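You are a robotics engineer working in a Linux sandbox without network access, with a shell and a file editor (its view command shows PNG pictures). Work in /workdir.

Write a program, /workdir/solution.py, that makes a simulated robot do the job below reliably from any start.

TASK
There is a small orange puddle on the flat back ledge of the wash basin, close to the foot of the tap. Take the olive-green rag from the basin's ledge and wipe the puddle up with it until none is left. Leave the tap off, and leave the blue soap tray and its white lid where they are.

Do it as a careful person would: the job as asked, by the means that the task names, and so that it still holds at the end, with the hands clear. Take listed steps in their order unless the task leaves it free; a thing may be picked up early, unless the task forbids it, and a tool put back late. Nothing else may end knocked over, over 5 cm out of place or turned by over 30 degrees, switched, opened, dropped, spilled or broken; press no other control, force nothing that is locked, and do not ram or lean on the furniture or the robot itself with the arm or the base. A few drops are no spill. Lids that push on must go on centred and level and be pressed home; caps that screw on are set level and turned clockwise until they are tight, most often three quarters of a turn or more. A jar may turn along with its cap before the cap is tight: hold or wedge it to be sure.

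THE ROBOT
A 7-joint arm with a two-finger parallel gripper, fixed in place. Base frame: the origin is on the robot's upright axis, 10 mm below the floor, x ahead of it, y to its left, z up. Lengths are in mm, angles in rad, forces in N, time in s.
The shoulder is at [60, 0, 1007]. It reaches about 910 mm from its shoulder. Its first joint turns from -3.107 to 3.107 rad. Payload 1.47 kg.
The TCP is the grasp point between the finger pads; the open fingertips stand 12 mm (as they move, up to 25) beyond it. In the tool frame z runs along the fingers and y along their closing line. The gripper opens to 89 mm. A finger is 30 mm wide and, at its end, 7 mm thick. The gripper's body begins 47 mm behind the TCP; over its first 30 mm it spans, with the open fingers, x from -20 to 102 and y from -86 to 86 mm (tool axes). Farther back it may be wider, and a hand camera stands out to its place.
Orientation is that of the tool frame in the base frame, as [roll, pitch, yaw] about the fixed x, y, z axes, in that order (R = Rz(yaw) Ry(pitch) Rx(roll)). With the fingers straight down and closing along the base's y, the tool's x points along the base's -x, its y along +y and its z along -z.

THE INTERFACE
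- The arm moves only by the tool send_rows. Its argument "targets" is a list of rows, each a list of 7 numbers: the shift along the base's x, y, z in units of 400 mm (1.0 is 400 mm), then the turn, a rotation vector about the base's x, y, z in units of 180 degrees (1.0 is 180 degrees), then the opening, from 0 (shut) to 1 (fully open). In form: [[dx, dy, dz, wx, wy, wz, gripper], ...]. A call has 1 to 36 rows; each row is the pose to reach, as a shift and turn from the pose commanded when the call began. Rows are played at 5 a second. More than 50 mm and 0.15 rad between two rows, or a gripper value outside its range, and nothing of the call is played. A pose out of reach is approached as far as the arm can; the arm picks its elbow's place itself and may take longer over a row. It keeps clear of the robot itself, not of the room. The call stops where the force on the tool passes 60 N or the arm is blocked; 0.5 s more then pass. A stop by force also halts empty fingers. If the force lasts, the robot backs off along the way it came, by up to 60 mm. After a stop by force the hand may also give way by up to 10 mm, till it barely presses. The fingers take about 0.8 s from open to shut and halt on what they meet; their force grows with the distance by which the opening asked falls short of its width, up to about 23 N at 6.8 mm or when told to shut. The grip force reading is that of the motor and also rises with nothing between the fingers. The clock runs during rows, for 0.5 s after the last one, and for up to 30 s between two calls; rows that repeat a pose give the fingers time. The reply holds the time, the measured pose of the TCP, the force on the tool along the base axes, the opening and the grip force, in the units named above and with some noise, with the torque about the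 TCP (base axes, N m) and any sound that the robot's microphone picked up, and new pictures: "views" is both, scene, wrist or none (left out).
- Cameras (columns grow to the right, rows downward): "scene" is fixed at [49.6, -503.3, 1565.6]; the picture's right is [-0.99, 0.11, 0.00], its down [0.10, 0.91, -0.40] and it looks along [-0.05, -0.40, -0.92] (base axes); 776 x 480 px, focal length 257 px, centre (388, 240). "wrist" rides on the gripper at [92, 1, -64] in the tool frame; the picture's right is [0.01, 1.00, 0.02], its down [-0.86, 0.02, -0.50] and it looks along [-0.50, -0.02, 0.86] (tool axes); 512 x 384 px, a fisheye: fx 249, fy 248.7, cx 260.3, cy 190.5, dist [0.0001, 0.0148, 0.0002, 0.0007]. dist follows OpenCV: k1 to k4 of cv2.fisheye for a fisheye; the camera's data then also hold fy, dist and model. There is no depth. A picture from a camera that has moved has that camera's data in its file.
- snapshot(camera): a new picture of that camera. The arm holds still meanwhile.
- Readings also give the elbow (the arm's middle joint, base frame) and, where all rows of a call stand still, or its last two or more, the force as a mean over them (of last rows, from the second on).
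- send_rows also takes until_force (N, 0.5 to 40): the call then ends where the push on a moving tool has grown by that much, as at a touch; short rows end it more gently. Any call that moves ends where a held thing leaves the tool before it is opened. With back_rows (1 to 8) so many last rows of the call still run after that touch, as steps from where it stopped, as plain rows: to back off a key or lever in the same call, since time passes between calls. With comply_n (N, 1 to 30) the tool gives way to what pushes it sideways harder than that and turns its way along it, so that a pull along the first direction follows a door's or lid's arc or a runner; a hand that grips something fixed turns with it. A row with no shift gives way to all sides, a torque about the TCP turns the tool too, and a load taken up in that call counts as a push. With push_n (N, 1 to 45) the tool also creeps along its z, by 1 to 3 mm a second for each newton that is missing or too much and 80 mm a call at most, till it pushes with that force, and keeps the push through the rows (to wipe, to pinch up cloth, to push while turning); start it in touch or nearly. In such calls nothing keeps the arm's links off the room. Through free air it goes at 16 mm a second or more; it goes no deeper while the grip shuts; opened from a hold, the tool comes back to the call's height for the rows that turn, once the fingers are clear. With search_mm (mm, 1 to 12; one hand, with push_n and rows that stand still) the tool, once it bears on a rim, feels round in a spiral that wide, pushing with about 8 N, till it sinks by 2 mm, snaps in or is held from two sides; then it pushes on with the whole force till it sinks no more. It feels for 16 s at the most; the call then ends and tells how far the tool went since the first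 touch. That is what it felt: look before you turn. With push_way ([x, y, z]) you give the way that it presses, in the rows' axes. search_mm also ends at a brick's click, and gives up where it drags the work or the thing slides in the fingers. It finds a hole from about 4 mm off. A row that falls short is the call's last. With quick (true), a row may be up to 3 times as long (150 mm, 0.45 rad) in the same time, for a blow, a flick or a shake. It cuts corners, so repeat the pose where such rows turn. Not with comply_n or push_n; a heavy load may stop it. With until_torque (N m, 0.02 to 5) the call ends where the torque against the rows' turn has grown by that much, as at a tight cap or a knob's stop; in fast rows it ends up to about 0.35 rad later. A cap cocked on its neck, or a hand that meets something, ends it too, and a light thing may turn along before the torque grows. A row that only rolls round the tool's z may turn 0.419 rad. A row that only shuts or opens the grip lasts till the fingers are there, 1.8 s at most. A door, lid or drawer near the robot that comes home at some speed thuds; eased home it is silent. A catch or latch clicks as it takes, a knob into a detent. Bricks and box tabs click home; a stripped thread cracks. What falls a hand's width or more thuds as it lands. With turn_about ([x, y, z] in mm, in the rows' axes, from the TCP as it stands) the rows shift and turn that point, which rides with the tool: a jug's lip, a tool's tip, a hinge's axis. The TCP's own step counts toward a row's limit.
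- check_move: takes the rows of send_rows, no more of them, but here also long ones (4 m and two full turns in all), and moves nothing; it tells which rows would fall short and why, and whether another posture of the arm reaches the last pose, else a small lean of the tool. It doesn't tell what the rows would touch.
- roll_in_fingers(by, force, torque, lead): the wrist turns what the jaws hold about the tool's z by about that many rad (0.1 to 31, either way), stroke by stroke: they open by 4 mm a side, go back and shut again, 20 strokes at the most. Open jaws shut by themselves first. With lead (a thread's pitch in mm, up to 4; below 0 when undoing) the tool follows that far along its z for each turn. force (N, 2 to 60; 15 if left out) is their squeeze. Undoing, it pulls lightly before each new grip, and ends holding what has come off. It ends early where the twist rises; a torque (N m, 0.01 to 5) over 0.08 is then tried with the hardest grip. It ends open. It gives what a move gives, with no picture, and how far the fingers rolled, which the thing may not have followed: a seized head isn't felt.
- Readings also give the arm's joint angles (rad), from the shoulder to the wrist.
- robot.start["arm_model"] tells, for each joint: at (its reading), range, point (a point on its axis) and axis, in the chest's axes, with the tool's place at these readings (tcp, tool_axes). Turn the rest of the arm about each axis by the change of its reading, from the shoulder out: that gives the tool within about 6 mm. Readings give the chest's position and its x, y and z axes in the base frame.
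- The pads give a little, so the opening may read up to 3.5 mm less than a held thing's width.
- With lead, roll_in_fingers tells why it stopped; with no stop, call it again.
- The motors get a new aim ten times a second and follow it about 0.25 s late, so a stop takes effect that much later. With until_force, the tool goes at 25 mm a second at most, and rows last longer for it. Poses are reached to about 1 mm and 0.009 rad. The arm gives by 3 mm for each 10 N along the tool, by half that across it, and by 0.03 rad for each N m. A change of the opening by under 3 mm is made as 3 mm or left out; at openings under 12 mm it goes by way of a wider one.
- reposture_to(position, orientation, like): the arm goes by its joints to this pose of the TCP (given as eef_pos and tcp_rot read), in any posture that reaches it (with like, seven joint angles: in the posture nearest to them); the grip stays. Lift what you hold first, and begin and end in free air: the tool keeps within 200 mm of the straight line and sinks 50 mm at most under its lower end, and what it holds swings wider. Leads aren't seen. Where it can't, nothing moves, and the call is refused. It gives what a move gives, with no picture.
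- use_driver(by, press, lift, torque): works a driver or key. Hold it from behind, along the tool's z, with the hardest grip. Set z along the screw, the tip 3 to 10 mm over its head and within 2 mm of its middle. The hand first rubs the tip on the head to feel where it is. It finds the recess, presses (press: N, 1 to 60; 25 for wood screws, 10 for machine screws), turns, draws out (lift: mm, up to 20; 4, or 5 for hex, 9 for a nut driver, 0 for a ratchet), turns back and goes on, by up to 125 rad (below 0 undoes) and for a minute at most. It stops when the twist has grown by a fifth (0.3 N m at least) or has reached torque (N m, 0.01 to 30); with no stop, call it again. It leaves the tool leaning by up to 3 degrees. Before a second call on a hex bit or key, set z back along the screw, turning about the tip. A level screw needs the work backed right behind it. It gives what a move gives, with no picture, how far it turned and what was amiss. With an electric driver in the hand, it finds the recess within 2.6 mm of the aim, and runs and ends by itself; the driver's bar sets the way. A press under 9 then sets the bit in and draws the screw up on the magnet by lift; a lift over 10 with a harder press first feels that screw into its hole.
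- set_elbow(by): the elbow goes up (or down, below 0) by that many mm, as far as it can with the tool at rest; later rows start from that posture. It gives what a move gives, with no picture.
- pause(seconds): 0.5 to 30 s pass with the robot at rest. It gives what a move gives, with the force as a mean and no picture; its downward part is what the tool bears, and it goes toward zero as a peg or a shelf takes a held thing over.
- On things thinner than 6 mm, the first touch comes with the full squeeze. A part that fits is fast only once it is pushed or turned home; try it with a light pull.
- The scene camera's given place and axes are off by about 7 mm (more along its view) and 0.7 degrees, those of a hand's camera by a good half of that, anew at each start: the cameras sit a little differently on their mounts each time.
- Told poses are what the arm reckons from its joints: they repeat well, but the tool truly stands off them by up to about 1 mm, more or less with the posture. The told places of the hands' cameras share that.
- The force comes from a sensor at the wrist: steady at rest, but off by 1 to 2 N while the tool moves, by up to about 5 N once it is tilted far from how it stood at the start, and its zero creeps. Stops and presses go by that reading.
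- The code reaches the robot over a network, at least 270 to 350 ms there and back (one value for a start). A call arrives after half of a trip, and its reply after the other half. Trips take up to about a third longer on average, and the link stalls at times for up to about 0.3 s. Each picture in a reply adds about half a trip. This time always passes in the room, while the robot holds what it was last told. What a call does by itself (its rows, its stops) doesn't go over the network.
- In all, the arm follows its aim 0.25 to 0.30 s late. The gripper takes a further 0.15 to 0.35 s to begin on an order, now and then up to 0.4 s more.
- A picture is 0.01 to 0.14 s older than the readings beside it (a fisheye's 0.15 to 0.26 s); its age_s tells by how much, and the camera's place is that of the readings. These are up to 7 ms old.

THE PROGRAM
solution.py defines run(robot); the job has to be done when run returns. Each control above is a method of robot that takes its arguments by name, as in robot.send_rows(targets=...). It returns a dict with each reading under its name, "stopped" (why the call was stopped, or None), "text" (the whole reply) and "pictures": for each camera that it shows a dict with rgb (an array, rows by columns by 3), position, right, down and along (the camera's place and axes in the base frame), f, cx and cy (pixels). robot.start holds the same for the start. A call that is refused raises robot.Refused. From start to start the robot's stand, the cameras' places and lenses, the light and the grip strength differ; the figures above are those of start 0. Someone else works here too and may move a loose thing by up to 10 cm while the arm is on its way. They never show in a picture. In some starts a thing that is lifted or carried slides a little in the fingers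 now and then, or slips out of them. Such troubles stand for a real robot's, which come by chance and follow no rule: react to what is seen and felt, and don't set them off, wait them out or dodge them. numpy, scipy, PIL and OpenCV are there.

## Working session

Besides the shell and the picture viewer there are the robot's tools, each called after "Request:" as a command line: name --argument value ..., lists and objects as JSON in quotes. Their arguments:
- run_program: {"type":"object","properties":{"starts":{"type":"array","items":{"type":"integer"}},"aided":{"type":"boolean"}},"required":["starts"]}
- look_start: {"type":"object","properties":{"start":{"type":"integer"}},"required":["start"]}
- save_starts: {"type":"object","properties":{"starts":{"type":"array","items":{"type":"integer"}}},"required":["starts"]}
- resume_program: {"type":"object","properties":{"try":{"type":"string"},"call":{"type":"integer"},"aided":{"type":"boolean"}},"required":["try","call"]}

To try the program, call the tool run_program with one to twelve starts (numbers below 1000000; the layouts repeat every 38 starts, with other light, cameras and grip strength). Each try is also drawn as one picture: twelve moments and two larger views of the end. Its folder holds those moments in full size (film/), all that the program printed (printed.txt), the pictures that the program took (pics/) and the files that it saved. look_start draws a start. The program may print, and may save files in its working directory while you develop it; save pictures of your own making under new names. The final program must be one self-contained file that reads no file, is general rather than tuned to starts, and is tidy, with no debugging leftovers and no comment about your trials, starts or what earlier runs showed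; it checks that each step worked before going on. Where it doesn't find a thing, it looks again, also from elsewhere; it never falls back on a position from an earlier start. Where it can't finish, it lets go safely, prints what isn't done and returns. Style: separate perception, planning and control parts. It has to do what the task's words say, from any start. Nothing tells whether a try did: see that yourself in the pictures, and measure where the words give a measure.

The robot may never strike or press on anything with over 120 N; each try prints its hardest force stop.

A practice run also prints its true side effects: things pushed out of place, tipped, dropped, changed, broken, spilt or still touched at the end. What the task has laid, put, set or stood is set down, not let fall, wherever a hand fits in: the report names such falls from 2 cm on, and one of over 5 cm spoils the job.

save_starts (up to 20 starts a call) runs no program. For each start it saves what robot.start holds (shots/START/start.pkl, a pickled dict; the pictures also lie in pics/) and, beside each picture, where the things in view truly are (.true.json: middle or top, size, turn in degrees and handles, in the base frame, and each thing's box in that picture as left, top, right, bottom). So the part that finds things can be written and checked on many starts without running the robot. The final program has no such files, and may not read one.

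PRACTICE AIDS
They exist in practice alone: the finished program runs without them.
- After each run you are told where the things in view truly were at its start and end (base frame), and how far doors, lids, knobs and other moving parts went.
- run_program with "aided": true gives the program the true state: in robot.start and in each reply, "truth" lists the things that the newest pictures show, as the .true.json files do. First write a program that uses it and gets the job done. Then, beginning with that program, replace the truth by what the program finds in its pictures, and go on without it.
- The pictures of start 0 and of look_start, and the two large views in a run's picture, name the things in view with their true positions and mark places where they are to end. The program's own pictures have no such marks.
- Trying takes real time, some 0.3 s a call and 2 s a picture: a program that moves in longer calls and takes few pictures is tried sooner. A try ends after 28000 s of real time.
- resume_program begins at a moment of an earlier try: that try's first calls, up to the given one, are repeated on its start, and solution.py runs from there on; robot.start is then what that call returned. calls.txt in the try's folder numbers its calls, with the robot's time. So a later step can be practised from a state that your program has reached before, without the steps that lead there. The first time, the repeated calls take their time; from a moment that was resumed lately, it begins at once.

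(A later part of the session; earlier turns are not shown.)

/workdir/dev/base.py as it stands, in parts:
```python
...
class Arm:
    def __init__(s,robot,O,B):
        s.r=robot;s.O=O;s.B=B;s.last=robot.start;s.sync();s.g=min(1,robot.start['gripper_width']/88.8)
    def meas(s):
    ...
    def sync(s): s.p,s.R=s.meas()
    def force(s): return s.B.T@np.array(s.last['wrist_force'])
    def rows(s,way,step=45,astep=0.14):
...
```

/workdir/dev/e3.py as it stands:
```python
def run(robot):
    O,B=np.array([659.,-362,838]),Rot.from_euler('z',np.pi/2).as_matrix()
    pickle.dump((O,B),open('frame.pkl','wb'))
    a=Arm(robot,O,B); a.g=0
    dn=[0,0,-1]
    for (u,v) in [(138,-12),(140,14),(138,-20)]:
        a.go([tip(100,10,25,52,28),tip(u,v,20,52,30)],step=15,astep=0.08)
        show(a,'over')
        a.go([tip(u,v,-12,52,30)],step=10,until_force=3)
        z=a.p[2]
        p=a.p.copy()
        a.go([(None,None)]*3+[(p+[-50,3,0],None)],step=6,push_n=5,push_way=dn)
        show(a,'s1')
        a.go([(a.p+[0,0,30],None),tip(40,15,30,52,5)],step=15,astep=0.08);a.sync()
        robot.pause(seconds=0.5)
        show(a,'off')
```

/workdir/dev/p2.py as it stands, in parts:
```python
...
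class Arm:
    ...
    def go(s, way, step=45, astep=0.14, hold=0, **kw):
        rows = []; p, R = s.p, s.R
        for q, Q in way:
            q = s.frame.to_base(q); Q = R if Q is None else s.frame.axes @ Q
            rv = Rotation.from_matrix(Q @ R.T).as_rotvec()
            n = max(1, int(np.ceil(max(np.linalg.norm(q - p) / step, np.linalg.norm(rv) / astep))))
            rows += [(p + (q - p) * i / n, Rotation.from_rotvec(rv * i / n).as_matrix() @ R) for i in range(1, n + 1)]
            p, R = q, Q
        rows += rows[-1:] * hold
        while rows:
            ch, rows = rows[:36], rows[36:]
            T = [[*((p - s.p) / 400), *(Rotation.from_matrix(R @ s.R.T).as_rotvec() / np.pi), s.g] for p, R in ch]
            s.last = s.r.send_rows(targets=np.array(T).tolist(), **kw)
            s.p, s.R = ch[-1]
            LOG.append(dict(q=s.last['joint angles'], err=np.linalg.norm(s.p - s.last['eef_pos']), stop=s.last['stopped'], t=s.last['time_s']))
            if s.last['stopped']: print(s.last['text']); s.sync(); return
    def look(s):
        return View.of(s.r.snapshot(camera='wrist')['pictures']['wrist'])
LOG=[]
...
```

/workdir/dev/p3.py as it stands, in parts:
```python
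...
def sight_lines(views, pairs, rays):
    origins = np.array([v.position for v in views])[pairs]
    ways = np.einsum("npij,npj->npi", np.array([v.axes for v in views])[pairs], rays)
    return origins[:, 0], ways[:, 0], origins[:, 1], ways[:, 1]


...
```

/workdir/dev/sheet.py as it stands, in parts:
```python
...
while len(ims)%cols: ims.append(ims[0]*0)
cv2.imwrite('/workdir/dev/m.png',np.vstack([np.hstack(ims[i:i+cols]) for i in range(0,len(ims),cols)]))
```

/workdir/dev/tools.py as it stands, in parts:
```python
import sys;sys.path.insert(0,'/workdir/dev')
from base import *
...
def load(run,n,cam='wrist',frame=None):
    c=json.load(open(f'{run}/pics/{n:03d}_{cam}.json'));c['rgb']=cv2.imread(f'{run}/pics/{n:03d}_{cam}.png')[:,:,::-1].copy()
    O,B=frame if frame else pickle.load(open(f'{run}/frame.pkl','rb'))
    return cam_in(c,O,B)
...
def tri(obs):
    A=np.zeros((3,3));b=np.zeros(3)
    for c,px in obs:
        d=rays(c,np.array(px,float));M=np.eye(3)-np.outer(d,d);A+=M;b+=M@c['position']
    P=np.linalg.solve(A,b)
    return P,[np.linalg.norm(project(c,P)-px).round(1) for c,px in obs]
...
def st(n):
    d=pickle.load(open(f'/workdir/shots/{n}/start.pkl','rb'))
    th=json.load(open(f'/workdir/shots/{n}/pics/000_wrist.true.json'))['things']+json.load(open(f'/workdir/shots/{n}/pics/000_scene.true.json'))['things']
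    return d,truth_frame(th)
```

```bash
cd /workdir; cat > dev/main.py <<'E'
"""Wipe the puddle off the wash basin's back ledge with the rag, then put the rag back.

All planning is done in the basin frame: its origin lies on the back wall behind the tap, level with the
ledge; x runs along the wall from the rag's side to the soap tray's, y out of the wall and z up.
Lengths are in mm, angles in degrees, forces in N.
"""
from dataclasses import dataclass, replace
from itertools import combinations

import cv2
import numpy as np
from scipy import optimize
from scipy.spatial.transform import Rotation

# The shape of the basin and its fittings, in the basin frame.
HALF_RIM = np.array([(280, 0), (278, 200), (273, 280), (258, 335), (220, 375), (160, 405), (80, 421), (0, 425)], float)
BASIN_MIDDLE = np.array([0.0, 210.0])
DRAIN = np.array([5.0, 181.0, -147.0])
TRAY_AREA = [(110, 0), (310, 0), (310, 170), (110, 170)]
SIDE_WALL_X = -303.0
LEDGE_DEPTH = 112.0
TAP_FOOT, TAP_RADIUS = np.array([0.0, 50.0]), 24.0


class Trouble(Exception):
    """A step did not work."""


class RagLost(Trouble):
    """The fingers no longer hold the rag."""


# ---------------------------------------------------------------------------------------------- geometry

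def turn(axis, degrees):
    return Rotation.from_euler(axis, degrees, degrees=True).as_matrix()


def angle_between(a, b):
    return abs((a - b + 180) % 360 - 180)


def level_grid(xs, ys, height):
    x, y = np.meshgrid(xs, ys)
    return np.dstack([x, y, np.full_like(x, height)])


def disc(radius):
    return cv2.getStructuringElement(cv2.MORPH_ELLIPSE, (2 * radius + 1, 2 * radius + 1))


def rim_outline():
    return np.vstack([HALF_RIM, HALF_RIM[-2::-1] * [-1, 1]])


@dataclass(frozen=True)
class Frame:
    """An upright frame, given in the robot's base frame."""
    origin: np.ndarray
    yaw: float

    @property
    def axes(self):
        return turn("z", self.yaw)

    def to_base(self, points):
        return np.asarray(points) @ self.axes.T + self.origin

    def from_base(self, points):
        return (np.asarray(points) - self.origin) @ self.axes


@dataclass(frozen=True)
class View:
    """A picture with the pinhole or fisheye camera that took it."""
    rgb: np.ndarray
    position: np.ndarray
    axes: np.ndarray
    focal: np.ndarray
    centre: np.ndarray
    fisheye: tuple

    @classmethod
    def of(cls, picture):
        axes = np.column_stack([picture[name] for name in ("right", "down", "along")])
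        return cls(np.asarray(picture["rgb"]), np.array(picture["position"], float),
                   Rotation.from_matrix(axes).as_matrix(),
                   np.array([picture["f"], picture.get("fy", picture["f"])]),
                   np.array([picture["cx"], picture["cy"]]),
                   tuple(picture["dist"]) if picture.get("model") == "fisheye" else ())

    def within(self, frame):
        return replace(self, position=frame.from_base(self.position), axes=frame.axes.T @ self.axes)

    def corrected(self, mount):
        """The view with its camera shifted by mount[:3] and turned by mount[3:] (rad), in its own axes."""
        return replace(self, position=self.position + self.axes @ mount[:3],
                       axes=self.axes @ Rotation.from_rotvec(mount[3:]).as_matrix())

    def _stretch(self, angle):
        return 1 + sum(k * angle ** (2 * i + 2) for i, k in enumerate(self.fisheye))

    def project(self, points):
        local = (np.asarray(points) - self.position) @ self.axes
        if not self.fisheye:
            return self.centre + self.focal * local[..., :2] / np.maximum(local[..., 2:], 1e-3)
        off_axis = np.linalg.norm(local[..., :2], axis=-1, keepdims=True) + 1e-9
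        angle = np.arctan2(off_axis, local[..., 2:])
        return self.centre + self.focal * local[..., :2] / off_axis * angle * self._stretch(angle)

    def own_rays(self, pixels):
        """Unit rays through the pixels, in the camera's own axes."""
        flat = (np.asarray(pixels, float) - self.centre) / self.focal
        radius = np.linalg.norm(flat, axis=-1, keepdims=True) + 1e-9
        angle = np.arctan(radius)
        if self.fisheye:
            for _ in range(12):
                angle = radius / self._stretch(angle)
        return np.concatenate([flat / radius * np.sin(angle), np.cos(angle)], axis=-1)

    def sample(self, grid, blur=0.0):
        """The colours seen at a grid of points; black where they lie outside the picture."""
        pixels = np.clip(self.project(grid), -1e4, 1e4).astype(np.float32)
        picture = self.rgb.astype(np.float32)
        if blur:
            picture = cv2.GaussianBlur(picture, (0, 0), blur)
        return cv2.remap(picture, pixels[..., 0], pixels[..., 1], cv2.INTER_LINEAR)


# --------------------------------------------------------------------------- perception: where the basin is

SEARCH_RANGE, SEARCH_CELL, TEMPLATE_CELLS = 1100.0, 12.0, 65
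SEARCH_HEIGHTS = np.arange(760.0, 941.0, 20.0)
SEARCH_YAWS = np.arange(0.0, 360.0, 4.0)
MOUNT_SPREAD = np.array([2.5, 2.5, 2.5, 0.005, 0.005, 0.005])


def basin_evidence(view, height):
    """Map of the floor plan, for a rim at this height: edges of white glaze (x, y), blue, and dark spots below."""
    ticks = np.arange(-SEARCH_RANGE, SEARCH_RANGE, SEARCH_CELL)
    white = np.percentile(view.rgb[..., 2], 97)
    colour = view.sample(level_grid(ticks, ticks, height), blur=1.0)
    seen = cv2.erode((colour.sum(-1) > 12).astype(np.uint8), np.ones((3, 3)))
    level = np.log(colour + 0.1 * white)
    blue = np.clip((level[..., 2] - level[..., 0] - 0.45) / 0.3, 0, 1)
    glaze = np.clip(2 * level[..., 2] - level[..., 0], np.log(0.35 * white), np.log(1.4 * white))
    edges = np.dstack(np.gradient(cv2.GaussianBlur(glaze, (0, 0), 0.7))[::-1])
    steepness = np.linalg.norm(edges, axis=-1)
    edges *= (seen * steepness / (steepness ** 2 + 0.09 ** 2))[..., None]
    bowl = view.sample(level_grid(ticks, ticks, height + DRAIN[2]), blur=1.0)[..., 2]
    ring = cv2.circle(np.zeros((9, 9), np.uint8), (4, 4), 4, 1)
    spots = np.clip(np.log((cv2.erode(bowl, ring) + 5) / (cv2.blur(bowl, (3, 3)) + 5)) / 0.4, 0, 1)
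    return np.dstack([edges, blue, cv2.dilate(spots, np.ones((2, 2)))]).astype(np.float32)


def basin_template(yaw):
    """What basin_evidence shows of a basin at this yaw: its rim, the soap tray and the drain."""
    def patch(outline, blur):
        corners = (np.asarray(outline) - BASIN_MIDDLE) @ turn("z", yaw)[:2, :2].T / SEARCH_CELL + TEMPLATE_CELLS // 2
        image = np.zeros((TEMPLATE_CELLS, TEMPLATE_CELLS), np.uint8)
        cv2.fillPoly(image, [np.round(corners * 16).astype(np.int32)], 255, cv2.LINE_AA, 4)
        return cv2.GaussianBlur(image / 255.0, (0, 0), blur)

    edges = np.dstack(np.gradient(patch(rim_outline() * 0.985, 0.8))[::-1])
    edges /= np.linalg.norm(edges, axis=-1).sum()
    tray = patch(TRAY_AREA, 1.0) * 0.2 * (SEARCH_CELL / 100) ** 2
    drain = patch(DRAIN[:2] + [(-6, -6), (6, -6), (6, 6), (-6, 6)], 0.6)
    return np.dstack([edges, tray, 0.3 * drain / drain.sum()]).astype(np.float32)


def find_basin(views):
    """The rough basin frame from views in the base frame, or None if no place stands out."""
    templates = [basin_template(yaw) for yaw in SEARCH_YAWS]
    found = []
    for height in SEARCH_HEIGHTS:
        evidence = sum(basin_evidence(view, height) for view in views) / len(views)
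        for yaw, template in zip(SEARCH_YAWS, templates):
            _, score, _, corner = cv2.minMaxLoc(cv2.matchTemplate(evidence, template, cv2.TM_CCORR))
            middle = (np.array(corner) + TEMPLATE_CELLS // 2) * SEARCH_CELL - SEARCH_RANGE
            found.append((score, Frame(np.r_[middle - turn("z", yaw)[:2, :2] @ BASIN_MIDDLE, height], yaw)))
    score, best = max(found, key=lambda entry: entry[0])
    rival = max(other for other, frame in found if angle_between(frame.yaw, best.yaw) > 25)
    return best if score > max(0.45, 1.12 * rival) else None


def match_features(views):
    """Features seen in two views: the pairs of view numbers, and the two rays in the cameras' own axes."""
    sift = cv2.SIFT_create(1500, contrastThreshold=0.02)
    features = []
    for view in views:
        grey = cv2.cvtColor(view.rgb, cv2.COLOR_RGB2GRAY)
        keys, looks = sift.detectAndCompute(cv2.convertScaleAbs(grey, alpha=220 / max(np.percentile(grey, 98), 1)), None)
        features.append((view.own_rays(np.array([key.pt for key in keys]).reshape(-1, 2) - 0.25), looks))
    pairs, rays = [], []
    for a, b in combinations(range(len(views)), 2):
        (rays_a, looks_a), (rays_b, looks_b) = features[a], features[b]
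        if min(len(rays_a), len(rays_b)) < 2:
            continue
        for best, second in cv2.BFMatcher().knnMatch(looks_a, looks_b, k=2):
            if best.distance < 0.8 * second.distance:
                pairs.append((a, b))
                rays.append((rays_a[best.queryIdx], rays_b[best.trainIdx]))
    return np.array(pairs, int).reshape(-1, 2), np.array(rays).reshape(-1, 2, 3)


def sight_lines(views, pairs, rays):
    origins = np.array([view.position for view in views])[pairs]
    ways = np.einsum("npij,npj->npi", np.array([view.axes for view in views])[pairs], rays)
    return origins[:, 0], ways[:, 0], origins[:, 1], ways[:, 1]


def triangulate(origins_a, ways_a, origins_b, ways_b):
    """Where pairs of sight lines cross, and by how much they miss (inf where they give no depth)."""
    across = np.cross(ways_a, ways_b)
    spread = np.linalg.norm(across, axis=-1, keepdims=True) + 1e-9
    baseline = origins_b - origins_a
    range_a = np.sum(np.cross(baseline, ways_b) * across, axis=-1, keepdims=True) / spread ** 2
    range_b = np.sum(np.cross(baseline, ways_a) * across, axis=-1, keepdims=True) / spread ** 2
    near_a, near_b = origins_a + range_a * ways_a, origins_b + range_b * ways_b
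    sound = ((spread > 0.12) & (range_a > 50) & (range_b > 50))[:, 0]
    return (near_a + near_b) / 2, np.where(sound, np.linalg.norm(near_a - near_b, axis=-1), np.inf)


def densest(values, width=8.0):
    """The middle and the count of the fullest window of values."""
    values = np.sort(values)
    counts = np.searchsorted(values, values + width) - np.arange(len(values))
    first = int(np.argmax(counts))
    return float(np.median(values[first:first + counts[first]])), int(counts[first])


def measure_walls(views, rough):
    """Fit the two tiled walls and the error of the camera's mount; returns (basin frame, mount) or None."""
    pairs, rays = match_features(views)
    points, gaps = triangulate(*sight_lines([view.within(rough) for view in views], pairs, rays))
    usable = (gaps < 8) & (points[:, 2] > 30) & (points[:, 2] < 400)
    on_back = usable & (np.abs(points[:, 1]) < 90) & (np.abs(points[:, 0]) < 500)
    if on_back.sum() < 60:
        return None
    skew = max(np.arange(-12, 12.1, 0.5), key=lambda angle: densest((points[on_back] @ turn("z", angle))[:, 1])[1])
    points = points @ turn("z", skew)
    back = densest(points[on_back, 1])[0]
    on_side = usable & (np.abs(points[:, 0] - SIDE_WALL_X) < 90) & (points[:, 1] > back + 20)
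    if on_side.sum() < 12:
        return None
    side = densest(points[on_side, 0])[0]
    on_back &= (np.abs(points[:, 1] - back) < 10) & (points[:, 0] > side + 15)
    on_side &= np.abs(points[:, 0] - side) < 10
    used = on_back | on_side
    normal = np.eye(3)[on_back[used].astype(int)]

    def misfit(guess):
        mount, frame, corner = guess[:6], Frame(rough.origin, rough.yaw + guess[6]), np.r_[guess[7:], 0]
        origin_a, way_a, origin_b, way_b = sight_lines([view.corrected(mount).within(frame) for view in views],
                                                       pairs[used], rays[used])
        reach = np.sum((corner - origin_a) * normal, axis=1) / np.sum(way_a * normal, axis=1)
        aim = origin_a + reach[:, None] * way_a - origin_b
        error = aim / np.linalg.norm(aim, axis=1, keepdims=True) - way_b
        return np.r_[error.ravel() / 0.004, 2 * mount / MOUNT_SPREAD]

    fit = optimize.least_squares(misfit, np.r_[np.zeros(6), skew, side, back], loss="soft_l1",
                                 x_scale=np.r_[MOUNT_SPREAD, 1, 3, 3]).x
    if np.any(np.abs(fit[:6]) > 6 * MOUNT_SPREAD):
        return None
    yaw = rough.yaw + fit[6]
    return Frame(rough.origin + turn("z", yaw) @ [fit[7] - SIDE_WALL_X, fit[8], 0], yaw), fit[:6]


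def crossing(origins, targets):
    """The point that the lines from the origins through the targets agree on."""
    origins = np.array(origins)
    ways = np.array(targets) - origins
    ways /= np.linalg.norm(ways, axis=1, keepdims=True)
    return optimize.least_squares(lambda point: np.cross(point - origins, ways).ravel(), np.median(targets, axis=0),
                                  loss="cauchy", f_scale=2).x


def measure_drain(views):
    """The place of the drain, the dark disc in the bowl, or None."""
    ticks = np.arange(-70.0, 70.1)
    place = DRAIN
    for _ in range(2):
        grid = place + level_grid(ticks, ticks, 0.0)
        origins, targets = [], []
        for view in views:
            level = np.log(view.sample(grid)[..., 2] + 5)
            _, depth, _, (column, row) = cv2.minMaxLoc(cv2.GaussianBlur(level, (0, 0), 22) - cv2.GaussianBlur(level, (0, 0), 9))
            if depth > 0.2 and max(abs(ticks[column]), abs(ticks[row])) < 60:
                origins.append(view.position)
                targets.append(grid[row, column])
        if len(origins) < 3:
            return None
        place = crossing(origins, targets)
    return place


def measure_basin(views, rough):
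    """The exact basin frame and the camera's mount error, or None if walls and drain don't agree."""
    walls = measure_walls(views, rough)
    if walls is None:
        return None
    frame, mount = walls
    drain = measure_drain([view.corrected(mount).within(frame) for view in views])
    if drain is None or np.linalg.norm(drain[:2] - DRAIN[:2]) > 8:
        return None
    return Frame(frame.origin + [0, 0, drain[2] - DRAIN[2]], frame.yaw), mount


# ------------------------------------------------------------------------- perception: the rag and the spill

SPILL_WARMTH = 0.075


class BasinMap:
    """A view laid out on the ledge's level, a cell to the mm, in log colours relative to the clean glaze."""

    def __init__(self, view):
        self.grid = level_grid(np.arange(-285.0, 285.0), np.arange(-10.0, 400.0), 0.0)
        self.x, self.y = self.grid[..., 0], self.grid[..., 1]
        inside = np.zeros(self.x.shape, np.uint8)
        cv2.fillPoly(inside, [(rim_outline() - self.grid[0, 0, :2]).astype(np.int32)], 1)
        self.inside = cv2.erode(inside, disc(4)) > 0
        level = np.log(cv2.GaussianBlur(view.sample(self.grid), (0, 0), 1.0) + 4)
        ledge = level[self.inside & (self.x < -TAP_RADIUS) & (self.y < LEDGE_DEPTH - 3)]
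        glaze = ledge[ledge[:, 2] > np.percentile(ledge[:, 2], 97) - 0.2]
        red, green, blue = np.moveaxis(level - np.median(glaze, axis=0), -1, 0)
        self.brightness, self.warmth, self.olive = green, red - blue, green - blue
        self.orange = red - green

    def patches(self, mask, least):
        """The connected patches of the mask that cover the least area (mm2), largest first."""
        count, labels, stats, _ = cv2.connectedComponentsWithStats(mask.astype(np.uint8))
        order = sorted(range(1, count), key=lambda label: -stats[label, cv2.CC_STAT_AREA])
        return [labels == label for label in order if stats[label, cv2.CC_STAT_AREA] >= least]

    def rag(self):
        """The cells that the rag covers, as rows of (x, y); None if it isn't seen."""
        cloth = self.inside & (self.olive > 0.33) & (self.brightness < -0.45) & (self.orange < 0.6 * self.olive)
        cloth = cv2.morphologyEx(cloth.astype(np.uint8), cv2.MORPH_CLOSE, disc(2))
        patches = self.patches(cv2.morphologyEx(cloth, cv2.MORPH_OPEN, disc(6)), 1200)
        return self.grid[patches[0]][:, :2] if patches else None

    def open_ledge(self):
        """The part of the ledge on the rag's side of the tap that is neither covered nor in deep shade."""
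        lit = cv2.erode((self.brightness > -0.75).astype(np.uint8), disc(1)) > 0
        cloth = (self.olive > 0.3) & (self.orange < 0.4 * self.olive)
        clear = cv2.erode((lit & ~cloth).astype(np.uint8), disc(3)) > 0
        off_tap = np.hypot(self.x - TAP_FOOT[0], self.y - TAP_FOOT[1]) > TAP_RADIUS + 2
        return clear & off_tap & (self.x < -TAP_RADIUS) & (self.x > -262) & (self.y > 5) & (self.y < LEDGE_DEPTH - 2)

    def spills(self):
        """The orange patches on the open ledge, each as rows of (x, y), largest first."""
        wet = self.open_ledge() & (self.warmth > SPILL_WARMTH) & (self.orange > 0.01)
        return [self.grid[patch][:, :2] for patch in self.patches(wet, 5)]

    def share_open(self, cells):
        """How much of these cells is in plain view."""
        columns, rows = np.round(cells - self.grid[0, 0, :2]).astype(int).T
        return float(self.open_ledge()[rows, columns].mean())


# ---------------------------------------------------------------------------------------------- planning

FINGER_CORNER = np.array([-15.0, 0.0, 24.5])  # the shut fingertips' lowest edge, in the tool frame
LEDGE_TILT = 52.0  # lean that keeps wrist and camera clear of the glass shelf and the wall
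CARRY_HEIGHT, HOP_HEIGHT, LOWEST_HEIGHT = 50.0, 24.0, -16.0
WIPE_AREA = np.array([(-215.0, 29.0), (-52.0, 92.0)])  # where shut fingers clear the walls, tap and ledge's edge
PINCH_AREA = np.array([(-205.0, 40.0), (-88.0, 88.0)])  # the same for open fingers
ASIDE = np.array([-205.0, 62.0, 35.0])  # where the held rag leaves the camera a free view of the puddle's place
LANE_WIDTH, LANE_RUN_OUT, SHORTEST_LANE = 24.0, 15.0, 45.0


@dataclass(frozen=True)
class Pose:
    position: np.ndarray
    axes: np.ndarray


def hand_pose(position, tilt, swing=0.0, roll=0.0):
    """The hand, camera uppermost: tilted from straight down toward the wall, then swung toward the tap."""
    straight_down = np.array([[0.0, -1.0, 0.0], [-1.0, 0.0, 0.0], [0.0, 0.0, -1.0]])
    return Pose(np.array(position, float), turn("z", swing) @ turn("x", -tilt) @ straight_down @ turn("z", roll))


def fingertip_pose(point, tilt, swing):
    axes = hand_pose(point, tilt, swing).axes
    return Pose(np.asarray(point) - axes @ FINGER_CORNER, axes)


def ledge_pose(x, y, height):
    """Fingertips over the ledge; toward the tap the hand swings round to keep its body off the spout."""
    return fingertip_pose((x, y, height), LEDGE_TILT, np.interp(x, [-170, -100], [0, 30]))


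def ledge_path(start, end, spacing=20.0):
    count = max(1, int(np.ceil(np.linalg.norm(np.subtract(end, start)) / spacing)))
    return [ledge_pose(*point) for point in np.linspace(start, end, count + 1)[1:]]


HUB = np.array([-20.0, 380.0, 280.0])
OVERVIEW = hand_pose((-20, 350, 260), 35)
LEDGE_VIEW = hand_pose((-140, 170, 75), 50)
SURVEYS = [
    [hand_pose((-60, 270, 170), 55), hand_pose((-150, 260, 120), 60, -20), hand_pose((-110, 250, 130), 40, 0, 25),
     hand_pose((-50, 250, 110), 65, 25), hand_pose((-110, 250, 110), 55, 0, -25)],
    [hand_pose((-160, 280, 190), 55, -10), hand_pose((-20, 270, 150), 55, -25), hand_pose((-90, 260, 140), 70, 10)],
]


def turn_to_wall(axes, wrist_angle):
    """Poses at the hub that turn the camera's side toward the wall, the way round that the wrist allows."""
    swing = np.degrees(np.arctan2(axes[0, 0], -axes[1, 0]))
    swing = min(swing + np.array([-360, 0, 360]), key=lambda angle: abs(np.degrees(wrist_angle) + angle))
    return [hand_pose(HUB, 0, swing * share) for share in (2 / 3, 1 / 3)]


def pinch_point(rag):
    """Where to gather a fold of a rag on the ledge; None if too little of it lies there."""
    on_ledge = rag[rag[:, 1] < LEDGE_DEPTH]
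    if len(on_ledge) < 1200:
        return None
    return np.clip(on_ledge.mean(axis=0) + [12, 8], *PINCH_AREA)


def wiping_lanes(cells):
    """Strokes (start, end) that cover the cells, each leading away from the tap so nothing is pushed against it."""
    low, high = cells.min(axis=0), cells.max(axis=0)
    count = int(np.ceil((high[1] - low[1] + 1) / LANE_WIDTH))
    lanes = np.linspace(low[1], high[1], 2 * count + 1)[1::2]
    lanes = np.unique(np.clip(lanes, WIPE_AREA[0, 1], WIPE_AREA[1, 1]))
    start = np.clip(high[0], WIPE_AREA[0, 0] + SHORTEST_LANE, WIPE_AREA[1, 0])
    end = np.clip(low[0] - LANE_RUN_OUT, WIPE_AREA[0, 0], start - SHORTEST_LANE)
    return [((start, y), (end, y)) for y in sorted(lanes, key=lambda y: abs(y - lanes.mean()))]


# ----------------------------------------------------------------------------------------------- control

MOST_ROWS = 36
FULL_OPENING, PINCH_OPENING = 1.0, 0.7
THINNEST_FOLD = 1.2
TOUCH_FORCE = 3.0


class Arm:
    """Moves the hand through poses given in its working frame, and watches the grip."""

    def __init__(self, robot):
        self.robot = robot
        self.reading = robot.start
        self.frame = Frame(np.zeros(3), 0.0)
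        self.mount = np.zeros(6)
        self.opening = FULL_OPENING
        self.holding = False
        self.free_force = np.zeros(3)
        self._aim = self._measured()
        self._aim_is_exact = True

    def _measured(self):
        return Pose(np.array(self.reading["eef_pos"], float), Rotation.from_euler("xyz", self.reading["tcp_rot"]).as_matrix())

    @property
    def pose(self):
        measured = self._measured()
        return Pose(self.frame.from_base(measured.position), self.frame.axes.T @ measured.axes)

    @property
    def fingertips(self):
        return self.pose.position + self.pose.axes @ FINGER_CORNER

    def _rows_through(self, poses, step, step_angle):
        rows, last = [], self._aim
        for pose in poses:
            goal = Pose(self.frame.to_base(pose.position), self.frame.axes @ pose.axes)
            shift, spin = goal.position - last.position, Rotation.from_matrix(goal.axes @ last.axes.T).as_rotvec()
            count = max(1, int(np.ceil(max(np.linalg.norm(shift) / step, np.linalg.norm(spin) / step_angle))))
            rows += [(Pose(last.position + shift * share, Rotation.from_rotvec(spin * share).as_matrix() @ last.axes),
                      self.opening) for share in np.arange(1, count + 1) / count]
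            last = goal
        return rows

    def _play(self, rows, **options):
        """Play rows of (pose in the base frame, opening); returns why they were stopped, if they were."""
        stopped = None
        while rows and not stopped:
            batch, rows = rows[:MOST_ROWS], rows[MOST_ROWS:]
            targets = [[*((pose.position - self._aim.position) / 400),
                        *(Rotation.from_matrix(pose.axes @ self._aim.axes.T).as_rotvec() / np.pi), opening]
                       for pose, opening in batch]
            self.reading = self.robot.send_rows(targets=np.array(targets).tolist(), **options)
            stopped = self.reading["stopped"]
            in_free_air = not stopped and not options
            self._aim = batch[-1][0] if in_free_air and self._aim_is_exact else self._measured()
            self._aim_is_exact = in_free_air
        return stopped

    def _check_grip(self, stopped):
        if not self.holding:
            return
        if stopped:
            self.reading = self.robot.pause(seconds=0.5)
        if self.reading["gripper_width"] < THINNEST_FOLD:
            self.holding = False
            raise RagLost("the rag slipped out of the fingers")

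    def move(self, *poses, step=40.0, step_angle=0.13):
        """Go through free air and come to rest."""
        rows = self._rows_through(poses, step, step_angle)
        stopped = self._play(rows + rows[-1:])
        self._check_grip(stopped)
        if stopped or np.linalg.norm(self.pose.position - poses[-1].position) > 10:
            raise Trouble(f"a move fell short ({stopped or 'out of reach'})")
        self.free_force = self.frame.axes.T @ self.reading["wrist_force"]

    def touch(self, pose):
        """Go toward the pose until the hand meets something."""
        stopped = self._play(self._rows_through([pose], 4.0, 0.05), until_force=TOUCH_FORCE)
        self._check_grip(None)
        if not stopped:
            raise Trouble("nothing was felt under the fingers")

    def _pressing(self, force):
        return {"push_n": float(np.clip(force + self.free_force[2], 1, 20)), "push_way": [0, 0, -1]}

    def rub(self, poses, force):
        """Bear down and slide through the poses."""
        stopped = self._play([(self._aim, self.opening)] * 3 + self._rows_through(poses, 6.0, 0.05), **self._pressing(force))
        self._check_grip(stopped)
        if stopped:
            raise Trouble(f"a stroke was stopped ({stopped})")

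    def pinch(self, force):
        """Shut the fingers while they bear down; returns whether they hold a fold."""
        openings = [self.opening] * 4 + list(np.linspace(self.opening, 0, 8)[1:]) + [0.0] * 3
        self.opening = 0.0
        stopped = self._play([(self._aim, opening) for opening in openings], **self._pressing(force))
        self.holding = not stopped and self.reading["gripper_width"] >= THINNEST_FOLD
        return self.holding

    def spread(self, force):
        """Open the fingers while they bear down, which smooths the fold out again."""
        openings = [0.0] * 2 + list(np.linspace(0, PINCH_OPENING, 6)[1:]) + [PINCH_OPENING] * 2
        self.opening, self.holding = PINCH_OPENING, False
        self._play([(self._aim, opening) for opening in openings], **self._pressing(force))

    def open(self, opening):
        self.opening, self.holding = opening, False
        self._play([(self._aim, opening)] * 3)

    def raise_elbow(self, height):
        missing = height - self.frame.from_base(self.reading["elbow"])[2]
        if missing > 30:
            self.reading = self.robot.set_elbow(by=float(missing))

    def picture(self, camera="wrist"):
        """A new view, in the base frame."""
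        return View.of(self.robot.snapshot(camera=camera)["pictures"][camera])

    def look(self):
        """A new map of the basin from the hand's camera."""
        return BasinMap(self.picture().corrected(self.mount).within(self.frame))


# ----------------------------------------------------------------------------------------------- the job

PINCH_FORCE, WIPE_FORCE, SPREAD_FORCE = 8.0, 5.0, 3.0
ELBOW_HEIGHT = 400.0
MOST_TAKES, MOST_ROUNDS = 8, 8


class Job:
    def __init__(self, robot):
        self.robot = robot
        self.arm = Arm(robot)
        self.at_ledge = False
        self.home = None
        self.wetted = np.empty((0, 2))
        self.rounds = 0
        self.clean = False

    def spot_basin(self):
        """Find the basin roughly; if need be, draw the hand in, turn it and look again."""
        views = [View.of(picture) for picture in self.robot.start["pictures"].values()]
        for _ in range(3):
            rough = find_basin(views)
            if rough:
                return rough
            pose, way = self.arm.pose, np.sign(self.arm.reading["joint angles"][6]) or 1.0
            self.arm.move(Pose(pose.position * [0.92, 0.92, 1] + [0, 0, 30], turn("z", 35 * way) @ pose.axes))
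            views += [self.arm.picture("wrist"), self.arm.picture("scene")]
        raise Trouble("the basin was not found")

    def survey(self):
        """Come before the basin and measure where it is."""
        arm = self.arm
        arm.frame = self.spot_basin()
        arm.move(Pose(HUB, arm.pose.axes))
        arm.move(*turn_to_wall(arm.pose.axes, arm.reading["joint angles"][6]), OVERVIEW)
        views = [arm.picture()]
        rough = find_basin(views) or find_basin(views + [arm.picture("scene")])
        if rough is None:
            raise Trouble("the basin was not seen from above")
        arm.frame = rough
        for poses in SURVEYS:
            for pose in poses:
                arm.move(pose)
                views.append(arm.picture())
            measured = measure_basin(views, rough)
            if measured:
                arm.frame, arm.mount = measured
                arm.move(LEDGE_VIEW)
                arm.raise_elbow(ELBOW_HEIGHT)
                return
        raise Trouble("the basin's place could not be measured")

    def glide(self, x, y, height):
        """Move the fingertips over the ledge, rising before they travel."""
        start = self.arm.fingertips
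        risen = np.array([*start[:2], max(start[2], min(height, HOP_HEIGHT))])
        self.arm.move(ledge_pose(*risen), *ledge_path(risen, (x, y, height)), step=20.0, step_angle=0.1)

    def stand_back(self):
        """Bring the empty hand out from under the shelf, to where it sees the whole ledge."""
        if self.at_ledge:
            self.glide(*self.arm.fingertips[:2], CARRY_HEIGHT)
            self.glide(-160, 110, CARRY_HEIGHT)
        self.arm.move(LEDGE_VIEW)
        self.at_ledge = False

    def find_rag(self):
        self.stand_back()
        rag = self.arm.look().rag()
        for pose in SURVEYS[1] if rag is None else []:
            self.arm.move(pose)
            rag = self.arm.look().rag()
            if rag is not None:
                self.arm.move(LEDGE_VIEW)
                break
        if rag is None:
            raise Trouble("the rag was not found")
        return rag

    def take_rag(self):
        """Pinch up a fold of the rag and lift it."""
        rag = self.find_rag()
        point = pinch_point(rag)
        if point is None:
            raise Trouble("the rag is not on the ledge")
        self.arm.open(PINCH_OPENING)
        self.at_ledge = True
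        self.glide(-160, 110, CARRY_HEIGHT)
        self.glide(*point, CARRY_HEIGHT)
        rag = self.arm.look().rag()
        if rag is None or np.sum(np.linalg.norm(rag - point, axis=1) < 20) < 700:
            raise RagLost("the rag is no longer where it was seen")
        self.glide(*point, HOP_HEIGHT)
        self.arm.touch(ledge_pose(*point, LOWEST_HEIGHT))
        if not self.arm.pinch(PINCH_FORCE):
            raise RagLost("the fingers shut on nothing")
        if self.home is None:
            self.home = point
        self.glide(*point, CARRY_HEIGHT)

    def stroke(self, start, end):
        self.glide(*start, HOP_HEIGHT)
        self.arm.touch(ledge_pose(*start, LOWEST_HEIGHT))
        height = self.arm.fingertips[2]
        self.arm.rub(ledge_path((*start, height), (*end, height), 6.0), WIPE_FORCE)

    def wipe(self):
        """Wipe what is seen until a look finds nothing, then go over the whole wetted place once more."""
        polished = False
        while self.rounds < MOST_ROUNDS:
            self.glide(*ASIDE)
            spills = self.arm.look().spills()
            if spills:
                self.wetted = np.vstack([self.wetted, *spills])
                cells = np.vstack(spills)
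            elif polished or not len(self.wetted):
                self.clean = True
                return
            else:
                cells, polished = self.wetted, True
            self.rounds += 1
            for start, end in wiping_lanes(cells):
                self.stroke(start, end)

    def put_rag_back(self):
        self.glide(*self.home, HOP_HEIGHT)
        self.arm.touch(ledge_pose(*self.home, LOWEST_HEIGHT))
        self.arm.spread(SPREAD_FORCE)
        self.stand_back()

    def do(self):
        self.survey()
        for _ in range(MOST_TAKES):
            try:
                self.take_rag()
                self.wipe()
                self.put_rag_back()
            except RagLost as loss:
                print(f"{loss}; taking it again")
                continue
            self.arm.look()
            return


def run(robot):
    job = Job(robot)
    job.do()
E
cat > dev/dbg.py <<'E'


# ---- development wrapper
import pickle as _pk
np.set_printoptions(suppress=True, precision=1, linewidth=220)
_run = run
_ARM = []
_init = Arm.__init__
def _i(self, robot): _init(self, robot); _ARM.append(self)
Arm.__init__ = _i
_play = Arm._play
_LOG = []
def _p(self, rows, **o):
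    s = _play(self, rows, **o); r = self.reading
    _LOG.append(f"t{r['time_s']} n{len(rows)} {'T' if 'until_force' in o else 'P' if o else '-'} tip {self.fingertips} F {self.frame.axes.T @ r['wrist_force']} w {r['gripper_width']} {r['finger_force']} elb {self.frame.from_base(r['elbow']).round()} q {r['joint angles']} {s or ''}")
    return s
Arm._play = _p
_look = Arm.look
_V = []
def _l(self):
    v = self.picture().corrected(self.mount).within(self.frame); _V.append(v.__dict__)
    m = BasinMap(v); rag = m.rag()
    _LOG.append(f"LOOK {len(_V)-1} rag {None if rag is None else (len(rag), rag.mean(0))} spills {[(len(s), s.mean(0).round().tolist()) for s in m.spills()]}")
    return m
Arm.look = _l
def run(robot):
    try:
        _run(robot)
    finally:
        a = _ARM[-1]
        _pk.dump(dict(views=_V, frame=a.frame.__dict__, mount=a.mount), open('looks.pkl', 'wb'))
        open('log.txt', 'w').write('\n'.join(_LOG) + '\n')
E
cat > dev/load.py <<'E'
from tools import *
import importlib.util
spec=importlib.util.spec_from_file_location('main','/workdir/dev/main.py');S=importlib.util.module_from_spec(spec);sys.modules['main']=S;spec.loader.exec_module(S)
def panel(v,x0=-290,x1=30,y0=-15,y1=135,s=1.2,marks=True):
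    m=S.BasinMap(v)
    im=v.sample(S.level_grid(np.arange(x1,x0,-1/s),np.arange(y0,y1,1/s),0.))[:,:,::-1]
    im=(255*np.clip(im/np.percentile(im,93)*.8,0,1)**.8).astype(np.uint8).copy()
    def outline(cells,col):
        k=np.zeros(im.shape[:2],np.uint8)
        c=np.round((cells-[x1,y0])*[-s,s]).astype(int);ok=(c>=0).all(1)&(c[:,0]<k.shape[1])&(c[:,1]<k.shape[0]);k[c[ok,1],c[ok,0]]=1
        k=cv2.dilate(k,S.disc(int(s+1)))
        cv2.drawContours(im,cv2.findContours(k,cv2.RETR_LIST,cv2.CHAIN_APPROX_NONE)[0],-1,col,1)
    if marks:
        r=m.rag()
        if r is not None: outline(r,(0,255,0))
        for sp in m.spills(): outline(sp,(0,0,255))
    return im
def grid(ims,cols,name='dev/m.png'):
    ims=list(ims)
    while len(ims)%cols: ims.append(ims[0]*0)
    cv2.imwrite('/workdir/'+name,np.vstack([np.hstack(ims[i:i+cols]) for i in range(0,len(ims),cols)]))
def label(im,t): cv2.putText(im,str(t),(3,14),0,0.5,(0,255,255),1);return im
def looks(run): return [S.View(**v) for v in pickle.load(open(f'{run}/looks.pkl','rb'))['views']]
E
cat > dev/t.py <<'E'
from load import *
ALL=pickle.load(open('dev/surveys.pkl','rb'));ims=[]
for s,V in ALL.items():
    d=dict(V[6]);d['fisheye']=tuple(d.pop('dist'));v=S.View(**d);m=S.BasinMap(v)
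    print(s,len(m.rag()),m.rag().mean(0),S.pinch_point(m.rag()),[(len(x),x.min(0),x.max(0)) for x in m.spills()])
    ims.append(label(panel(v),s))
print(S.wiping_lanes(m.spills()[0]))
F=S.Frame(np.array([659.,-362,838])+Rot.from_euler('z',np.pi/2).as_matrix()@[195,-53,-3],90.3)
for r,n in[('007',31),('008',44),('008',54),('008',64)]:
    c=json.load(open(f'runs/{r}_start8/pics/{n:03d}_wrist.json'));c['rgb']=cv2.imread(f'runs/{r}_start8/pics/{n:03d}_wrist.png')[:,:,::-1].copy()
    ims.append(label(panel(S.View.of(c).within(F)),n))
grid(ims,4)
for s in range(0,26):
    d,(O,B)=st(s);T=S.Frame(O+B@[193,-50,-5],np.degrees(np.arctan2(B[1,0],B[0,0]))+.8)
    if s in(4,10,13,21,25):
        f=S.find_basin([S.View.of(p) for p in d['pictures'].values()]);print(s,f and (T.from_base(f.origin),f.yaw-T.yaw))
E
python3 dev/t.py
```

```text
0 15117 [-194.3   56.2] [-182.3   64.2] [(3597, array([-105.,   26.]), array([-36.,  91.]))]
1 15382 [-195.6   55.2] [-183.6   63.2] [(3888, array([-104.,   22.]), array([-32.,  89.]))]
4 15363 [-195.8   55.2] [-183.8   63.2] [(3800, array([-105.,   22.]), array([-33.,  90.]))]
5 15102 [-195.1   54.9] [-183.1   62.9] [(3803, array([-103.,   22.]), array([-32.,  89.]))]
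9 15177 [-195.6   55.5] [-183.6   63.5] [(3733, array([-105.,   23.]), array([-34.,  90.]))]
10 15068 [-195.1   55.5] [-183.1   63.5] [(3571, array([-105.,   25.]), array([-36.,  90.]))]
11 15145 [-194.8   55.7] [-182.8   63.7] [(3571, array([-104.,   25.]), array([-35.,  90.]))]
12 15349 [-196.    54.8] [-184.    62.8] [(3987, array([-105.,   20.]), array([-31.,  89.]))]
13 15486 [-195.2   56.1] [-183.2   64.1] [(3728, array([-104.,   24.]), array([-33.,  91.]))]
20 15065 [-196.6   54. ] [-184.6   62. ] [(3894, array([-105.,   20.]), array([-33.,  88.]))]
21 15304 [-195.    55.8] [-183.    63.8] [(3716, array([-105.,   24.]), array([-34.,  91.]))]
25 14914 [-193.    56.4] [-181.    64.4] [(3463, array([-105.,   29.]), array([-37.,  93.]))]
[((np.float64(-52.0), np.float64(61.0)), (np.float64(-120.0), np.float64(61.0))), ((np.float64(-52.0), np.float64(82.33333333333333)), (np.float64(-120.0), np.float64(82.33333333333333))), ((np.float64(-52.0), np.float64(39.666666666666664)), (np.float64(-120.0), np.float64(39.666666666666664)))]
4 (array([ 6.4,  1. , -6. ]), np.float64(2.3534504511053598))
10 (array([ 18.9, -30.1, -21. ]), np.float64(5.42504174226454))
13 (array([-28. ,   5.5, -15. ]), np.float64(-8.655617430916273))
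21 (array([17.8, -2.6,  5. ]), np.float64(5.112455615600496))
25 (array([ 26.4,  -6.5, -12. ]), np.float64(7.099092453787762))
```

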